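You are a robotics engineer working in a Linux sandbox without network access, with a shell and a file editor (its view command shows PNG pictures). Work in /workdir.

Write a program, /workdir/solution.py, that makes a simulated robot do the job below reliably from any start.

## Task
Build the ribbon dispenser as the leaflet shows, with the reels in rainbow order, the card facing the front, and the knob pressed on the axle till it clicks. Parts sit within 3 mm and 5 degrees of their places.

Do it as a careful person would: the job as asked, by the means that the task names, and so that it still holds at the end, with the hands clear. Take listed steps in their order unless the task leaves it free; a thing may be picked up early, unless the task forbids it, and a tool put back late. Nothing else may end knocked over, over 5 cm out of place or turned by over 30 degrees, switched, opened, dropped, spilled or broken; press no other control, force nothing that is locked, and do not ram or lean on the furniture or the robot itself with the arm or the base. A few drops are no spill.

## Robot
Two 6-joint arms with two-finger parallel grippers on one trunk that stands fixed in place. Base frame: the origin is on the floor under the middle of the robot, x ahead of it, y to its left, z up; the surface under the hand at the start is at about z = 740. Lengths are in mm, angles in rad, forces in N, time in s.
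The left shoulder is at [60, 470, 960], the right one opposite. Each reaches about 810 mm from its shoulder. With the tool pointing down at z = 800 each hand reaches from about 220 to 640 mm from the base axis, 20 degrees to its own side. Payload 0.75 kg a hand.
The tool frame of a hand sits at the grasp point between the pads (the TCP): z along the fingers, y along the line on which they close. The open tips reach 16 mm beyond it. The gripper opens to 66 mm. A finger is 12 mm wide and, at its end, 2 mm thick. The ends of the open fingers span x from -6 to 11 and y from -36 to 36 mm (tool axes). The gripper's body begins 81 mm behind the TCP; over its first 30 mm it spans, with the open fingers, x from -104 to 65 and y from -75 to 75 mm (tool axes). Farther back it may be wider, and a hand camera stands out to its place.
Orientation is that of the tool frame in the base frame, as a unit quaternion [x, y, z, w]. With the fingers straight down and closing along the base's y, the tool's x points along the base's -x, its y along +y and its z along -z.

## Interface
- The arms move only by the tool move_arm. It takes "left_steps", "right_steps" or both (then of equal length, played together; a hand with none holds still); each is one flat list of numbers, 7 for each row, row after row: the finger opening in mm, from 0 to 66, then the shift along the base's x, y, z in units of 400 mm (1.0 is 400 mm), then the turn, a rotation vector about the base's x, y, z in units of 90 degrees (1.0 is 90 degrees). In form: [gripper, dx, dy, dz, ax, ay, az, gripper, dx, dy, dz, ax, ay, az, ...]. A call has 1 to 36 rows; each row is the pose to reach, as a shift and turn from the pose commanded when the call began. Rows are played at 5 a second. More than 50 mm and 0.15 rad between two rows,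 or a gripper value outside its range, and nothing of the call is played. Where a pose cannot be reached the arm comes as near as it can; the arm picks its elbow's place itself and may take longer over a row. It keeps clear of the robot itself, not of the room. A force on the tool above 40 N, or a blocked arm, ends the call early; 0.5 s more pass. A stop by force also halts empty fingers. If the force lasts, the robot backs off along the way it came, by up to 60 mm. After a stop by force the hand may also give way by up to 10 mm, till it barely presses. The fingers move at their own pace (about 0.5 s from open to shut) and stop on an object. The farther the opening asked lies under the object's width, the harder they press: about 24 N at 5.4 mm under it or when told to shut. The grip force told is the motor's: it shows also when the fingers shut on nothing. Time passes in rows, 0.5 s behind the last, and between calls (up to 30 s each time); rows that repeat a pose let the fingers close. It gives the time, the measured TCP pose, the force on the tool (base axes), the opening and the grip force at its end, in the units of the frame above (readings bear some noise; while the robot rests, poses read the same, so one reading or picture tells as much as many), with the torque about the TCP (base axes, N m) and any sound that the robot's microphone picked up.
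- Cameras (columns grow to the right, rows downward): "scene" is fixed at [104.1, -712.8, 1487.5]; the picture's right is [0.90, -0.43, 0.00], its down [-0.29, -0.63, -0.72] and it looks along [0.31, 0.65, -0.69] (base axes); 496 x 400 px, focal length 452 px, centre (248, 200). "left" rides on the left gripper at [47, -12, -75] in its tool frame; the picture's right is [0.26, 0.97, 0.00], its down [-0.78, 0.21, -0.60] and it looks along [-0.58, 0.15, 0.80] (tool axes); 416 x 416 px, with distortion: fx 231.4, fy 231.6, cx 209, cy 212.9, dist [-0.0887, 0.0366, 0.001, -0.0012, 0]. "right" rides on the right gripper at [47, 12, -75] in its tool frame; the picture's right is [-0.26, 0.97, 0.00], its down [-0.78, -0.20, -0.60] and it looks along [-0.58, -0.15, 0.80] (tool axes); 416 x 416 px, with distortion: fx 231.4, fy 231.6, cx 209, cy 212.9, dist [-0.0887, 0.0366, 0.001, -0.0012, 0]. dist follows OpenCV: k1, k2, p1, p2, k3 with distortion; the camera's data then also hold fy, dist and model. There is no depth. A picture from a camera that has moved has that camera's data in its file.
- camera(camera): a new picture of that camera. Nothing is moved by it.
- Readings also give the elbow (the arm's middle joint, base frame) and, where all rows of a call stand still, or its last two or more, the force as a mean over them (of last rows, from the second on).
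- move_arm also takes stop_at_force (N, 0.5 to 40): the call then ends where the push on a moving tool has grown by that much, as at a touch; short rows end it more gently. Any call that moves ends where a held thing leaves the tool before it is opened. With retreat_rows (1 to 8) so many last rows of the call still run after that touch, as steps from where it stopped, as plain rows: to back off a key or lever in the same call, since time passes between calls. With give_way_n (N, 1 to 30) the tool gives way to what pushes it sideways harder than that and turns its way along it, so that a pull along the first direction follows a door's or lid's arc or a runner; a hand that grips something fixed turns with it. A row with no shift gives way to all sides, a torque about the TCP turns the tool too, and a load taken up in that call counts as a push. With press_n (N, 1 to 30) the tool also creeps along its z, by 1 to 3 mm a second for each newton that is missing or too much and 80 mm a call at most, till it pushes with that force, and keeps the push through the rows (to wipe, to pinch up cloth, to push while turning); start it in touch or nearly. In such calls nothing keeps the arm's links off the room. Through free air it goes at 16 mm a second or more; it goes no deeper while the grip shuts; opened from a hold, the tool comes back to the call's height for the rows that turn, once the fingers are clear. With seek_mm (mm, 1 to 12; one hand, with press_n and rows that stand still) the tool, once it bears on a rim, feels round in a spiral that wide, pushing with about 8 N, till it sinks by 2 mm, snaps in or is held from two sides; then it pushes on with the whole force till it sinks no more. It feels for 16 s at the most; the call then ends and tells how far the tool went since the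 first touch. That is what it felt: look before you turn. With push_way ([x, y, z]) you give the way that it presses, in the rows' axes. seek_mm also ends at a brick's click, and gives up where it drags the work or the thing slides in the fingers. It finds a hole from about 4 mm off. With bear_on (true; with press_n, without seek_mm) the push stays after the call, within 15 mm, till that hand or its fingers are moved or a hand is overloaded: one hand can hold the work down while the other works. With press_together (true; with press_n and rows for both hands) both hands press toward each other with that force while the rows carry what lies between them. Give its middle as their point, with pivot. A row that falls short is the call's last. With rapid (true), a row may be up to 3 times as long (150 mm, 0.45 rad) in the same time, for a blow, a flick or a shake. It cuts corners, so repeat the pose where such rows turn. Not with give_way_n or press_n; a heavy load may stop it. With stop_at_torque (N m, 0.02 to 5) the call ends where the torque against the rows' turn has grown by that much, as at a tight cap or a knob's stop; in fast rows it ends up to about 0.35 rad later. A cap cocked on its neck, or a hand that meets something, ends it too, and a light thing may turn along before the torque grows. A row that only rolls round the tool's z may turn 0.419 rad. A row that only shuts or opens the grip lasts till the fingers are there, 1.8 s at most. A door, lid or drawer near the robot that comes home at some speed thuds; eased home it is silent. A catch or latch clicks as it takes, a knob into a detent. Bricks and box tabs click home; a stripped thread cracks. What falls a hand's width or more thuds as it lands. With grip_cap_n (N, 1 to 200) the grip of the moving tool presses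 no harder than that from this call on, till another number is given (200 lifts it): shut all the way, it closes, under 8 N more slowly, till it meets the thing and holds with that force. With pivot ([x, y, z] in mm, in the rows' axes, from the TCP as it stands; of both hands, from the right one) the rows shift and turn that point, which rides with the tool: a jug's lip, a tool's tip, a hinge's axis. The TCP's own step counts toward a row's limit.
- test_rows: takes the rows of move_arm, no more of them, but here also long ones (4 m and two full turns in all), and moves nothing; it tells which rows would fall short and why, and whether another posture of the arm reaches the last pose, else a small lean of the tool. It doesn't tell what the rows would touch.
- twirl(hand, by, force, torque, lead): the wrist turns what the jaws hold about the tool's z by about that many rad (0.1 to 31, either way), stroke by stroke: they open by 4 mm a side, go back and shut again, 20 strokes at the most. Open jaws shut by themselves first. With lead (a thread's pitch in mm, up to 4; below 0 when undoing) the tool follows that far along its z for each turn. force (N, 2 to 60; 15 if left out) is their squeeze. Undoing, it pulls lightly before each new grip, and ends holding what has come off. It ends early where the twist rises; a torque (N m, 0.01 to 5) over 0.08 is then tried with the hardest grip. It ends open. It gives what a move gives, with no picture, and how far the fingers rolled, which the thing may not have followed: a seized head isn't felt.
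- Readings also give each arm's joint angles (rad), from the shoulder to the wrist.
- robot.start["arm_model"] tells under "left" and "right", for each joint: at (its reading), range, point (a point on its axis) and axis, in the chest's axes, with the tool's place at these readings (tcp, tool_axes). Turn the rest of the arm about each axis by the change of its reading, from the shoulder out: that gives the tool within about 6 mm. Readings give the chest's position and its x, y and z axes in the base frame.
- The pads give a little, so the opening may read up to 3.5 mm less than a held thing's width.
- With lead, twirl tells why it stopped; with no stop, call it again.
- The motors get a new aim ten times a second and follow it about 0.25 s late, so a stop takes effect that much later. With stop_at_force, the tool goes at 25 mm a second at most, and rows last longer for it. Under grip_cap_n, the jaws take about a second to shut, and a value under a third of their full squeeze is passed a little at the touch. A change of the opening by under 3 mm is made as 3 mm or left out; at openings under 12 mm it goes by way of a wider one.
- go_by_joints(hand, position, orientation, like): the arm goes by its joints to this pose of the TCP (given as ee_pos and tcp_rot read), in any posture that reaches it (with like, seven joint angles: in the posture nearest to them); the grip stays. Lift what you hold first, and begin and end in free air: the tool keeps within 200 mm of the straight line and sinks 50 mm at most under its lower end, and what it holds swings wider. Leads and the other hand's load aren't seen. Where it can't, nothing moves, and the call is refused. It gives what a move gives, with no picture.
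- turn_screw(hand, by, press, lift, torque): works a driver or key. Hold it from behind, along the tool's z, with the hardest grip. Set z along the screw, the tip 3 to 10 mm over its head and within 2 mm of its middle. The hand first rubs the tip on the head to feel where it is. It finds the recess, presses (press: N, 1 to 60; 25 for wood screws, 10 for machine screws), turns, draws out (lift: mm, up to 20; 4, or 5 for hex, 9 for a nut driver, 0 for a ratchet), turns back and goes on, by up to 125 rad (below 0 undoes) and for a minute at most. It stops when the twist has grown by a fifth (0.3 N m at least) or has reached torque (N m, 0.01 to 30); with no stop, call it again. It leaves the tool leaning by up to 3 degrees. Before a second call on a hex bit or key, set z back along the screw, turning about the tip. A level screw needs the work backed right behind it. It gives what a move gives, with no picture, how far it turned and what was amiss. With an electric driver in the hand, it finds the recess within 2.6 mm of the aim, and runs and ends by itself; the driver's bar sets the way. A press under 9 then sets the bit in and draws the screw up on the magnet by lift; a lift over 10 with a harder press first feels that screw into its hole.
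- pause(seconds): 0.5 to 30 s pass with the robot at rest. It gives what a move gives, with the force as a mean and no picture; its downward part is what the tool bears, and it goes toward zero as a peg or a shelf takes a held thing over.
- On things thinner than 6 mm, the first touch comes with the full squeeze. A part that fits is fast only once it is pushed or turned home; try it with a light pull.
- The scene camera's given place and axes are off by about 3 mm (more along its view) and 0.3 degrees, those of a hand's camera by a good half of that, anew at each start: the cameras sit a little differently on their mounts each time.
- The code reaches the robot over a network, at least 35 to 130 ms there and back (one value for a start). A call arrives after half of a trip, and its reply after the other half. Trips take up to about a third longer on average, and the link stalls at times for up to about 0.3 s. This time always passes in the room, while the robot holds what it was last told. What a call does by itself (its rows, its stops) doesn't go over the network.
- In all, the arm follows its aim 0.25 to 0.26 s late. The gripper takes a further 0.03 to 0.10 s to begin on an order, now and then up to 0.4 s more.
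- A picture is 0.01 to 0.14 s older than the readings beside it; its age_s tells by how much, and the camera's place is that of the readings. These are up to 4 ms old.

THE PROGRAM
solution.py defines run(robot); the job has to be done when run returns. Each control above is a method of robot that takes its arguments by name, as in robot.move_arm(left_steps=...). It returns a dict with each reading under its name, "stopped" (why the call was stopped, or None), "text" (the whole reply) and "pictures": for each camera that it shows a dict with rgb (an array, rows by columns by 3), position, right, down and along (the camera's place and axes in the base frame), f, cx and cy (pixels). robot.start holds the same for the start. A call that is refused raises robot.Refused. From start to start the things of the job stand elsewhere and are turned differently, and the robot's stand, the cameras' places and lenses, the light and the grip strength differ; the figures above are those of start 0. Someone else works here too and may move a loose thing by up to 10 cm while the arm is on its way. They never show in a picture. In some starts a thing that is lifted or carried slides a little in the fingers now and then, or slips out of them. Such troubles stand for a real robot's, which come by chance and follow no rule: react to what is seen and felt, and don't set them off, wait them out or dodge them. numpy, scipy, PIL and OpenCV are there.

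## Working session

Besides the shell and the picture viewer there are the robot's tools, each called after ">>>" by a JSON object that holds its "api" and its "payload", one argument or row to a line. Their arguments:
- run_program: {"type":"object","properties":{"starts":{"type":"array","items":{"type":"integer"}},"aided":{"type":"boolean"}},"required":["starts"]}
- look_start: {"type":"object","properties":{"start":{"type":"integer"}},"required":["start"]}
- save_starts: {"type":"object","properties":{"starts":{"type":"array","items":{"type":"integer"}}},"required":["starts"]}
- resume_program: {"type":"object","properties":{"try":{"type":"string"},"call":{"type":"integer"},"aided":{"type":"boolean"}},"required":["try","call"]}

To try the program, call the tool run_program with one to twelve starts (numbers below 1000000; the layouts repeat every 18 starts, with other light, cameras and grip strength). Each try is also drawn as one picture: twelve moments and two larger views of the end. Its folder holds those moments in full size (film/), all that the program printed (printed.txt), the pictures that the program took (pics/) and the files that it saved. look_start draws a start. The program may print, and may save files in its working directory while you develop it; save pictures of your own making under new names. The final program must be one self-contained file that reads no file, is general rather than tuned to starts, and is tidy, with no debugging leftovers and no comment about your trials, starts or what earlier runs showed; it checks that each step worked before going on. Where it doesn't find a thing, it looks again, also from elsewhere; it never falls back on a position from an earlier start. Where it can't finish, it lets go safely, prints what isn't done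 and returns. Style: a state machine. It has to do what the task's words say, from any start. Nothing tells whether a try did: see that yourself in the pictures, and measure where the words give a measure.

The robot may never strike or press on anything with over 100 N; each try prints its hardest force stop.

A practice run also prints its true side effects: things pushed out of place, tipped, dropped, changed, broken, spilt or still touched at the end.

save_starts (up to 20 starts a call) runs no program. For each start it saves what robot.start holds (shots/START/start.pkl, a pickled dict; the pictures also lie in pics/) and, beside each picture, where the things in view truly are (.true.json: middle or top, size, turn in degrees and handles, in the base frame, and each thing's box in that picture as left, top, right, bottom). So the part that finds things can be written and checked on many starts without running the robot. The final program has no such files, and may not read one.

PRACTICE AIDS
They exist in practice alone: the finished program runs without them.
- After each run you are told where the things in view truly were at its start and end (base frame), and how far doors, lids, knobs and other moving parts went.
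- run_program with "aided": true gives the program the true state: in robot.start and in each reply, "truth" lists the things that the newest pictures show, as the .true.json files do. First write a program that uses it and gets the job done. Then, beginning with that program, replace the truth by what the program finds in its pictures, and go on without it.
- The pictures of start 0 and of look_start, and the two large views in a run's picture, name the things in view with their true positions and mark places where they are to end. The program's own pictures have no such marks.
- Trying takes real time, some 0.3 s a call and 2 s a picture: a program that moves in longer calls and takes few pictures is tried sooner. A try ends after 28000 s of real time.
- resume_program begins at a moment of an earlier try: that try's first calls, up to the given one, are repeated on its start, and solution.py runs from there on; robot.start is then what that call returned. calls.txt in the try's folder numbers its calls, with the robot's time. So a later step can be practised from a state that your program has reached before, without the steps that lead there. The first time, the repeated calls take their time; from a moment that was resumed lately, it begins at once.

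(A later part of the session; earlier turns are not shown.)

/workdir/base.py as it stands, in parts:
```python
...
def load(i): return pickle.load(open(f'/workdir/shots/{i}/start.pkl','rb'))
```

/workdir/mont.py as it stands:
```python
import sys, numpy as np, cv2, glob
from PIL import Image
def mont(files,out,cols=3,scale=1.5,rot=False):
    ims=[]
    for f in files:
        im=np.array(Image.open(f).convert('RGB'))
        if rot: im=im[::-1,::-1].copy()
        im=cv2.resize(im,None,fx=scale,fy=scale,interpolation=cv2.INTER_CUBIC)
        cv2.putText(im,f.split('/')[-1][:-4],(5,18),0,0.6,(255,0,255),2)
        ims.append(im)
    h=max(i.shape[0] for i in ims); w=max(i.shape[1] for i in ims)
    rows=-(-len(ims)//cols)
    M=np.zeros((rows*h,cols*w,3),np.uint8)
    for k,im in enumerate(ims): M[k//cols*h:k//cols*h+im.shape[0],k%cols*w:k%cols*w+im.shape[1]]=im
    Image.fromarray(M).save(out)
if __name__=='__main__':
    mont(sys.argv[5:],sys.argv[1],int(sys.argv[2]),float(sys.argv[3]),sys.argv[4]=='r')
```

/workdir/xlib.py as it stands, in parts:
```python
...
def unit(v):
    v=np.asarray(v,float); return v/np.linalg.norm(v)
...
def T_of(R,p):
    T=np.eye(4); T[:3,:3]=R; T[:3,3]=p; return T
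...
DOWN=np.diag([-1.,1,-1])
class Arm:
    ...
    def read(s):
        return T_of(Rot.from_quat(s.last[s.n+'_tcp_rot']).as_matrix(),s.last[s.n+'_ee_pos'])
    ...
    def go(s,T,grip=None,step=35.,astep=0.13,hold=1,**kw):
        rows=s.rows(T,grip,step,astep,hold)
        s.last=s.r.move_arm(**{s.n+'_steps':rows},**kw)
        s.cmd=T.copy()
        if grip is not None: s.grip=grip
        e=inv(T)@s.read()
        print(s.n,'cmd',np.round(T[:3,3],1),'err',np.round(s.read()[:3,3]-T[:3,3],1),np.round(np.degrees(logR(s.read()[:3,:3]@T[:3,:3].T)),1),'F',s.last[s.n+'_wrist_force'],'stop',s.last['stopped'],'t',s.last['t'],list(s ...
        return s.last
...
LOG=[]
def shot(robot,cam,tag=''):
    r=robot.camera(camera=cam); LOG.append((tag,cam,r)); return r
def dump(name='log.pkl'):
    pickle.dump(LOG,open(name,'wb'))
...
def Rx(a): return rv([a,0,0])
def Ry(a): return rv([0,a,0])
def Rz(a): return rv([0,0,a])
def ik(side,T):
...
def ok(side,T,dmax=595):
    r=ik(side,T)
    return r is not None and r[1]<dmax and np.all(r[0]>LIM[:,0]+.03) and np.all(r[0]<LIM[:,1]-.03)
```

View /workdir/runs/003_start0/film.png

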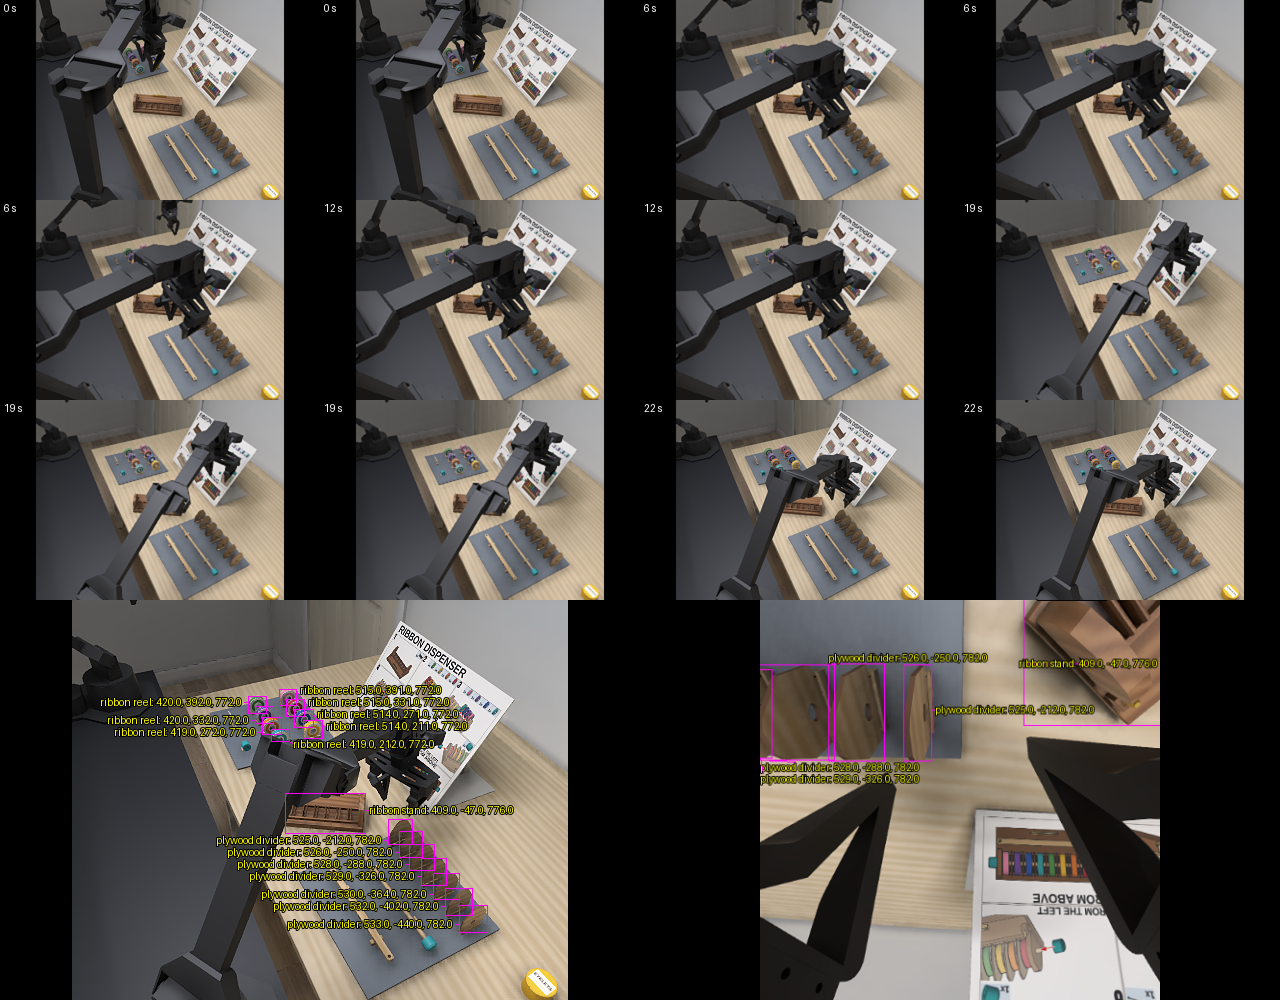

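```bash
cd /workdir; python3 - <<'E'
import re
s=open('xlib.py').read()
s=s.replace("LOG=[]\ndef shot(robot,cam,tag=''):\n    r=robot.camera(camera=cam); LOG.append((tag,cam,r)); return r",
"LOG=[]\ndef shot(arm,tag=''):\n    r=arm.r.camera(camera=arm.n); LOG.append((tag,arm.n,r,arm.last,arm.cmd.copy())); return r")
s+='''
def orient(yaw=0,tilt=0,lean=0):
    return Rz(np.radians(yaw))@Rx(np.radians(lean))@Ry(-np.radians(tilt))@DOWN
def aim(arm,target,R,dist,px=(209,110)):
    d=unit([(px[0]-209)/231.4,(px[1]-212.9)/231.6,1])
    p=(arm.X@np.r_[d*dist,1])[:3]
    return T_of(R,np.array(target,float)-R@p)
def visit(arm,T,tag,zmin=850):
    side=1 if arm.n=='left' else -1
    if not ok(side,T) or T[2,3]<zmin:
        print('skip',tag,np.round(T[:3,3]),ik(side,T)); return
    arm.go(T,hold=2); shot(arm,tag)
'''
open('xlib.py','w').write(s)
E
cat > e2.py <<'E'
def run(robot):
    L=Arm(robot,'left'); R=Arm(robot,'right')
    R.go(T_of(DOWN,[300,-400,1050]))
    up=np.array([0.5,0,0.87]); o=np.array([646,30,742.])
    for (v,u) in [(225,125),(225,0),(140,0),(140,125),(55,125),(55,0)]:
        c=o+up*v+np.array([0,u,0])
        visit(L,aim(L,c,orient(-15,55 if v>200 else 45 if v>100 else 35),130,(209,140)),'leaf',810)
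    L.go(T_of(orient(0,20),[500,200,950]))
    for tgt,yaw,tilt,d in [([330,340,760],0,0,130),([330,340,760],0,-25,130),([330,340,760],-70,0,130),([330,210,760],0,0,130),([330,210,760],-70,0,130),([330,210,760],60,0,130),([420,272,772],0,0,140),([420,212,772],60,0,130),([420,300,760],0,-20,300)]:
        visit(L,aim(L,tgt,orient(yaw,tilt),d),'lmat',800)
    L.go(T_of(DOWN,[300,400,1050]))
    for (v,u) in [(225,-125),(140,-125),(55,-125)]:
        c=o+up*v+np.array([0,u,0])
        visit(R,aim(R,c,orient(15,55 if v>200 else 45 if v>100 else 35),130,(209,140)),'leaf',810)
    R.go(T_of(orient(0,20),[500,-200,950]))
    for tgt,yaw,tilt,d in [([409,-47,760],0,0,220),([409,-47,760],59,0,200),([409,-47,760],59,20,170),([409,-47,760],120,10,200),([409,-47,760],150,25,200),([409,-47,760],-30,10,200),([409,-47,760],-90,0,220),
        ([525,-212,782],-60,10,140),([533,-440,782],70,10,140),([533,-440,782],90,35,120),([420,-400,760],0,0,140),([420,-250,760],0,0,140),([350,-250,760],0,0,140),([350,-400,760],0,0,140),([400,-420,760],70,0,140),([430,-330,760],0,-20,300)]:
        T=aim(R,tgt,orient(yaw,tilt),d)
        H=R.cmd.copy(); H[2,3]=max(H[2,3],900); R.go(H,hold=0)
        visit(R,T,'rmat',815)
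    dump()
E
cat xlib.py e2.py > solution.py
cat > dry.py <<'E'
import pickle,sys
import solution as S
class Fake:
    def __init__(s,i): s.start=pickle.load(open(f'shots/{i}/start.pkl','rb'))
    def move_arm(s,**k):
        for a in ('left_steps','right_steps'):
            if a in k: assert len(k[a])<=36*7,len(k[a])/7
        return s.start
    def camera(s,camera): return s.start
S.dump=lambda *a:None
S.run(Fake(int(sys.argv[1])))
E
python3 dry.py 0 | cut -c1-100
```

```text
right cmd [ 300. -400. 1050.] err [ 15.2 238.2  36.3] [-0.5  0.2  0. ] F [0.3, 0.3, -0.4] stop None 
left cmd [726.1 165.6 971.5] err [-403.9  -16.1   77.1] [ 7.6 54.9 14. ] F [0.1, 0.9, -0.9] stop Non
skip leaf [726.  41. 972.] None
skip leaf [690.  39. 903.] None
left cmd [689.7 164.  903. ] err [-367.5  -14.5  145.6] [ 6.4 44.9 14.4] F [0.1, 0.9, -0.9] stop Non
left cmd [654.2 162.1 833.3] err [-332.   -12.6  215.3] [ 5.1 35.  14.7] F [0.1, 0.9, -0.9] stop Non
skip leaf [654.  37. 833.] None
left cmd [500. 200. 950.] err [-177.8  -50.5   98.6] [ 0.5 20.2  0.1] F [0.1, 0.9, -0.9] stop None t
left cmd [351.8 345.5 811.3] err [ -29.6 -196.   237.3] [0.5 0.2 0. ] F [0.1, 0.9, -0.9] stop None t
skip lmat [371. 345. 797.] (array([-0.3047433 ,  0.52424592,  1.82844511, -0.13592414,  1.21050892,
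       -0.22952575]), np.float64(415.3594079579826))
left cmd [342.6 321.4 811.3] err [ -20.4 -171.9  237.3] [ 0.5 -0.1 70. ] F [0.1, 0.9, -0.9] stop Non
left cmd [351.8 215.5 811.3] err [-29.6 -66.  237.3] [0.5 0.2 0. ] F [0.1, 0.9, -0.9] stop None t 0.
left cmd [342.6 191.4 811.3] err [-20.4 -41.9 237.3] [ 0.5 -0.1 70. ] F [0.1, 0.9, -0.9] stop None t
left cmd [336.1 231.6 811.3] err [-13.9 -82.1 237.3] [  0.3   0.4 -60. ] F [0.1, 0.9, -0.9] stop Non
left cmd [439.7 276.9 833.1] err [-117.5 -127.4  215.5] [0.5 0.2 0. ] F [0.1, 0.9, -0.9] stop None t
left cmd [426.1 233.6 823.3] err [-103.9  -84.1  225.3] [  0.3   0.4 -60. ] F [0.1, 0.9, -0.9] stop 
left cmd [481.3 296.1 968.9] err [-159.1 -146.6   79.7] [  0.5 -19.8  -0.1] F [0.1, 0.9, -0.9] stop 
left cmd [ 300.  400. 1050.] err [  22.2 -250.5   -1.4] [0.5 0.2 0. ] F [0.1, 0.9, -0.9] stop None t
skip leaf [ 725. -107.  969.] None
skip leaf [ 688. -105.  901.] (array([ 0.58802446,  1.06472148,  0.54238236, -0.32064727,  0.8023216
        0.46166492]), np.float64(596.9094518405251))
right cmd [ 652.5 -103.7  831.4] err [-337.3  -58.1  254.9] [ -5.1  35.  -14.7] F [0.3, 0.3, -0.4] s
right cmd [ 500. -200.  950.] err [-184.8   38.2  136.3] [-0.5 20.2 -0.1] F [0.3, 0.3, -0.4] stop No
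right cmd [ 500. -200.  950.] err [-184.8   38.2  136.3] [-0.5 20.2 -0.1] F [0.3, 0.3, -0.4] stop No
right cmd [409.  -48.4 898.8] err [ -93.8 -113.4  187.5] [-0.5  0.2  0. ] F [0.3, 0.3, -0.4] stop No
right cmd [409.  -48.4 900. ] err [ -93.8 -113.4  186.3] [-0.5  0.2  0. ] F [0.3, 0.3, -0.4] stop No
right cmd [413.4 -44.7 879.3] err [ -98.2 -117.1  207. ] [ -0.5  -0.  -59. ] F [0.3, 0.3, -0.4] stop
right cmd [413.4 -44.7 900. ] err [ -98.2 -117.1  186.3] [ -0.5  -0.  -59. ] F [0.3, 0.3, -0.4] stop
right cmd [401.9 -67.1 848.2] err [-86.7 -94.7 238.1] [-10.8  18.2 -58.4] F [0.3, 0.3, -0.4] stop No
right cmd [401.9 -67.1 900. ] err [-86.7 -94.7 186.3] [-10.8  18.2 -58.4] F [0.3, 0.3, -0.4] stop No
right cmd [419.5 -60.  878.3] err [-104.3 -101.8  208. ] [ -11.     5.7 -119.7] F [0.3, 0.3, -0.4] s
right cmd [419.5 -60.  900. ] err [-104.3 -101.8  186.3] [ -11.     5.7 -119.7] F [0.3, 0.3, -0.4] s
right cmd [450.6 -68.1 869.9] err [-135.4  -93.7  216.4] [ -33.     8.2 -146.9] F [0.3, 0.3, -0.4] s
right cmd [450.6 -68.1 900. ] err [-135.4  -93.7  186.3] [ -33.     8.2 -146.9] F [0.3, 0.3, -0.4] s
right cmd [393.4 -41.  878.3] err [ -78.2 -120.8  208. ] [ 2.2 10.1 29.9] F [0.3, 0.3, -0.4] stop No
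right cmd [393.4 -41.  900. ] err [ -78.2 -120.8  186.3] [ 2.2 10.1 29.9] F [0.3, 0.3, -0.4] stop No
right cmd [407.6 -47.  898.8] err [ -92.4 -114.8  187.5] [-0.2  0.5 90. ] F [0.3, 0.3, -0.4] stop No
right cmd [407.6 -47.  900. ] err [ -92.4 -114.8  186.3] [-0.2  0.5 90. ] F [0.3, 0.3, -0.4] stop No
right cmd [ 522.9 -220.3  844.8] err [-207.7   58.5  241.5] [ 4.9  9.5 59.8] F [0.3, 0.3, -0.4] stop
right cmd [ 522.9 -220.3  900. ] err [-207.7   58.5  186.3] [ 4.9  9.5 59.8] F [0.3, 0.3, -0.4] stop
right cmd [ 540.7 -436.3  844.8] err [-225.5  274.5  241.5] [ -6.6   8.6 -69.8] F [0.3, 0.3, -0.4] s
right cmd [ 540.7 -436.3  900. ] err [-225.5  274.5  186.3] [ -6.6   8.6 -69.8] F [0.3, 0.3, -0.4] s
right cmd [ 540.1 -446.3  827.9] err [-224.9  284.5  258.4] [-27.9  27.3 -87. ] F [0.3, 0.3, -0.4] s
right cmd [ 540.1 -446.3  900. ] err [-224.9  284.5  186.3] [-27.9  27.3 -87. ] F [0.3, 0.3, -0.4] s
right cmd [ 436.9 -406.   820.8] err [-121.7  244.2  265.5] [-0.5  0.2  0. ] F [0.3, 0.3, -0.4] stop
right cmd [ 436.9 -406.   900. ] err [-121.7  244.2  186.3] [-0.5  0.2  0. ] F [0.3, 0.3, -0.4] stop
right cmd [ 436.9 -256.   820.8] err [-121.7   94.2  265.5] [-0.5  0.2  0. ] F [0.3, 0.3, -0.4] stop
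right cmd [ 436.9 -256.   900. ] err [-121.7   94.2  186.3] [-0.5  0.2  0. ] F [0.3, 0.3, -0.4] stop
right cmd [ 366.9 -256.   820.8] err [-51.7  94.2 265.5] [-0.5  0.2  0. ] F [0.3, 0.3, -0.4] stop No
right cmd [ 366.9 -256.   900. ] err [-51.7  94.2 186.3] [-0.5  0.2  0. ] F [0.3, 0.3, -0.4] stop No
right cmd [ 366.9 -406.   820.8] err [-51.7 244.2 265.5] [-0.5  0.2  0. ] F [0.3, 0.3, -0.4] stop No
right cmd [ 366.9 -406.   900. ] err [-51.7 244.2 186.3] [-0.5  0.2  0. ] F [0.3, 0.3, -0.4] stop No
right cmd [ 411.4 -406.1  820.8] err [-96.2 244.3 265.5] [ -0.5  -0.1 -70. ] F [0.3, 0.3, -0.4] stop
right cmd [ 411.4 -406.1  900. ] err [-96.2 244.3 186.3] [ -0.5  -0.1 -70. ] F [0.3, 0.3, -0.4] stop
right cmd [ 488.3 -326.8  969.6] err [-173.1  165.   116.7] [ -0.5 -19.8   0.1] F [0.3, 0.3, -0.4] s
```

```bash
cd /workdir; python3 - <<'E'
s=open('e2.py').read()
s=s.replace("o=np.array([646,30,742.])","o=np.array([596,30,742.])")
s=s.replace("visit(L,aim(L,tgt,orient(yaw,tilt),d),'lmat',800)","visit(L,aim(L,np.add(tgt,[-50,0,0]),orient(yaw,tilt),d),'lmat',795)")
s=s.replace("T=aim(R,tgt,orient(yaw,tilt),d)","T=aim(R,[409,12,760] if tgt[0]==409 else np.add(tgt,[-60,16,0]),orient(yaw,tilt),d)")
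s=s.replace(",59,",",71,").replace("[500,200,950]","[450,200,950]").replace("[500,-200,950]","[450,-200,950]")
open('e2.py','w').write(s)
E
cat xlib.py e2.py > solution.py; python3 dry.py 11 | grep -i skip
```

```text
skip leaf [675.  43. 969.] None
skip leaf [638.  41. 901.] (array([-0.72631969,  1.06166407,  0.5481606 ,  0.43489023,  0.85092476,
skip rmat [411.  12. 899.] None
skip rmat [412.  18. 879.] None
skip rmat [448.  -9. 871.] None
skip rmat [396.  18. 878.] (array([ 1.02632656,  1.0646591 ,  0.43236224, -0.17491538,  1.63982533,
skip rmat [409.  10. 899.] None
```

>>> {"api": "run_program", "payload": {
  "starts": [11],
  "aided": true
}}

```text
start 11: the program ran to its end; ended at 100 s after 74 calls; force stops 0; side effects: none; picture: runs/004_start11/film.png
truly, at the start (base frame, mm): ribbon stand middle [409.0, 12.0, 776.0], turned 161.0 degrees; ribbon reel middle [465.0, 329.0, 772.0], turned 179.0 degrees; ribbon reel middle [370.0, 270.0, 772.0], turned 179.0 degrees; ribbon reel middle [464.0, 209.0, 772.0], turned 179.0 degrees; ribbon reel middle [371.0, 390.0, 772.0], turned 179.0 degrees; ribbon reel middle [369.0, 210.0, 772.0], turned 179.0 degrees; ribbon reel middle [465.0, 269.0, 772.0], turned 179.0 degrees; ribbon reel middle [370.0, 330.0, 772.0], turned 179.0 degrees; ribbon reel middle [466.0, 389.0, 772.0], turned 179.0 degrees; plywood divider middle [472.0, -196.0, 782.0], turned -2.0 degrees; plywood divider middle [471.0, -234.0, 782.0], turned -2.0 degrees; plywood divider middle [469.0, -272.0, 782.0], turned -2.0 degrees; plywood divider middle [467.0, -310.0, 782.0], turned -2.0 degrees; plywood divider middle [466.0, -348.0, 782.0], turned -2.0 degrees; plywood divider middle [464.0, -386.0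, 782.0], turned -2.0 degrees; plywood divider middle [463.0, -424.0, 782.0], turned -2.0 degrees
truly, at the end (base frame, mm): ribbon stand middle [409.0, 12.0, 776.0], turned 161.0 degrees; ribbon reel middle [465.0, 329.0, 772.0], turned 179.0 degrees; ribbon reel middle [370.0, 270.0, 772.0], turned 179.0 degrees; ribbon reel middle [464.0, 209.0, 772.0], turned 179.0 degrees; ribbon reel middle [371.0, 390.0, 772.0], turned 179.0 degrees; ribbon reel middle [369.0, 210.0, 772.0], turned 179.0 degrees; ribbon reel middle [465.0, 269.0, 772.0], turned 179.0 degrees; ribbon reel middle [370.0, 330.0, 772.0], turned 179.0 degrees; ribbon reel middle [466.0, 389.0, 772.0], turned 179.0 degrees; plywood divider middle [472.0, -196.0, 782.0], turned -2.0 degrees; plywood divider middle [471.0, -234.0, 782.0], turned -2.0 degrees; plywood divider middle [469.0, -272.0, 782.0], turned -2.0 degrees; plywood divider middle [467.0, -310.0, 782.0], turned -2.0 degrees; plywood divider middle [466.0, -348.0, 782.0], turned -2.0 degrees; plywood divider middle [464.0, -386.0, 782.0], turned -2.0 degrees; plywood divider middle [463.0, -424.0, 782.0], turned -2.0 degrees
12.2, -13.6, -3.6] stop None t 60.7 []
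skip rmat [448.  -9. 871.] None
right cmd [4.174e+02 4.000e-01 9.000e+02] err [-2.3 -3.4 -5.5] [-0.8  2.2  0.2] F [-11.5, -14.2, -2.8] stop None t 61.5 []
skip rmat [396.  18. 878.] (array([ 1.02632656,  1.0646591 ,  0.43236224, -0.17491538,  1.63982533,
        1.53741485]), np.float64(601.7239447594903))
right cmd [4.174e+02 4.000e-01 9.000e+02] err [-2.2 -3.3 -5.3] [-0.9  2.3  0.2] F [-11.2, -13.2, -2.4] stop None t 62.4 []
skip rmat [409.  10. 899.] None
right cmd [4.174e+02 4.000e-01 9.000e+02] err [-2.2 -3.2 -5.2] [-0.9  2.3  0.2] F [-9.7, -11.9, -2.3] stop None t 63.1 []
right cmd [ 465.1 -205.8  845. ] err [-3.4 -1.1  0.1] [-0.7 -0.6  0.7] F [-2.1, -2.1, -0.6] stop None t 69.1 []
right cmd [ 465.1 -205.8  900. ] err [ -5.7  -3.  -16.6] [-1.9  0.9  0.3] F [-1.3, -0.9, -5.3] stop None t 70.1 []
right cmd [ 480.4 -417.6  845. ] err [-4.9 -0.4  3.1] [ 0.7  1.4 -0.1] F [-10.6, 1.3, 0.7] stop None t 74.7 []
right cmd [ 480.4 -417.6  900. ] err [ -6.4   0.3 -12.7] [1.1 3.2 0.4] F [-2.6, 0.4, -5.3] stop None t 75.7 []
right cmd [ 478.9 -428.2  829.1] err [-4.9 -0.5  2.9] [0.7 2.  0.5] F [-9.8, 3.0, 1.5] stop None t 77.7 []
right cmd [ 478.9 -428.2  900. ] err [ -6.8   0.6 -11.4] [1.3 3.5 0.7] F [-2.7, 1.4, -5.8] stop None t 78.9 []
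right cmd [ 379.3 -388.8  820.5] err [ 0.4 -2.1  7.5] [ 1.1 -0.8  0. ] F [0.2, -1.1, 1.4] stop None t 82.5 []
right cmd [ 379.3 -388.8  900. ] err [-5.6 -3.  -5.3] [0.6 1.3 0.1] F [-1.3, -0.1, -6.1] stop None t 83.7 []
right cmd [ 379.3 -238.8  820.5] err [-5.6 -5.   5.1] [ 0.3  0.2 -0.1] F [-7.1, -5.7, 1.8] stop None t 85.6 []
right cmd [ 379.3 -238.8  900. ] err [-5.  -4.2 -9.2] [-0.3  1.3  0. ] F [-1.7, -0.1, -5.5] stop None t 86.9 []
right cmd [ 309.3 -238.8  820.5] err [-1.9 -3.4  4.2] [ 0.3  0.  -0.1] F [4.5, 4.0, 0.6] stop None t 88.6 []
right cmd [ 309.3 -238.8  900. ] err [-4.5 -4.5 -5.6] [-0.3  0.9  0. ] F [-1.0, 0.2, -5.5] stop None t 89.8 []
right cmd [ 309.3 -388.8  820.5] err [ 0.2 -0.9  8.5] [ 0.9 -0.7  0. ] F [1.6, 1.6, 5.3] stop None t 91.8 []
right cmd [ 309.3 -388.8  900. ] err [-5.8 -1.9 -1.6] [0.6 1.  0. ] F [-0.4, -0.5, -6.4] stop None t 93.0 []
right cmd [ 351.1 -387.5  820.5] err [-6.3 -1.2  5.6] [0.6 1.5 0. ] F [-6.1, 0.1, 2.2] stop None t 96.0 []
right cmd [ 351.1 -387.5  900. ] err [-5.5 -1.9 -3.9] [0.5 2.6 0.1] F [-0.6, 1.2, -6.5] stop None t 97.2 []
right cmd [ 430.2 -309.9  968.6] err [-1.7 -3.1  2.4] [ 0.4 -0.1 -0.2] F [-10.3, -5.3, -3.3] stop None t 100.3 []
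```

```bash
cd /workdir; F=($(ls runs/004_start11/pics/*.png | grep -v 000_)); echo ${#F[@]}; echo ${F[@]##*/}; python3 mont.py tmp/m.png 3 1.5 r ${F[@]:0:4} ${F[@]:13:3}; python3 mont.py tmp/m2.png 3 1.5 r ${F[@]:4:9};  python3 mont.py tmp/m3.png 4 1.2 r ${F[@]:16:12}
```

```text
27
004_left.png 006_left.png 008_left.png 011_left.png 014_left.png 017_left.png 019_left.png 022_left.png 024_left.png 027_left.png 029_left.png 032_left.png 034_left.png 038_right.png 040_right.png 042_right.png 050_right.png 053_right.png 061_right.png 065_right.png 068_right.png 072_right.png 075_right.png 079_right.png 082_right.png 086_right.png 089_right.png
```

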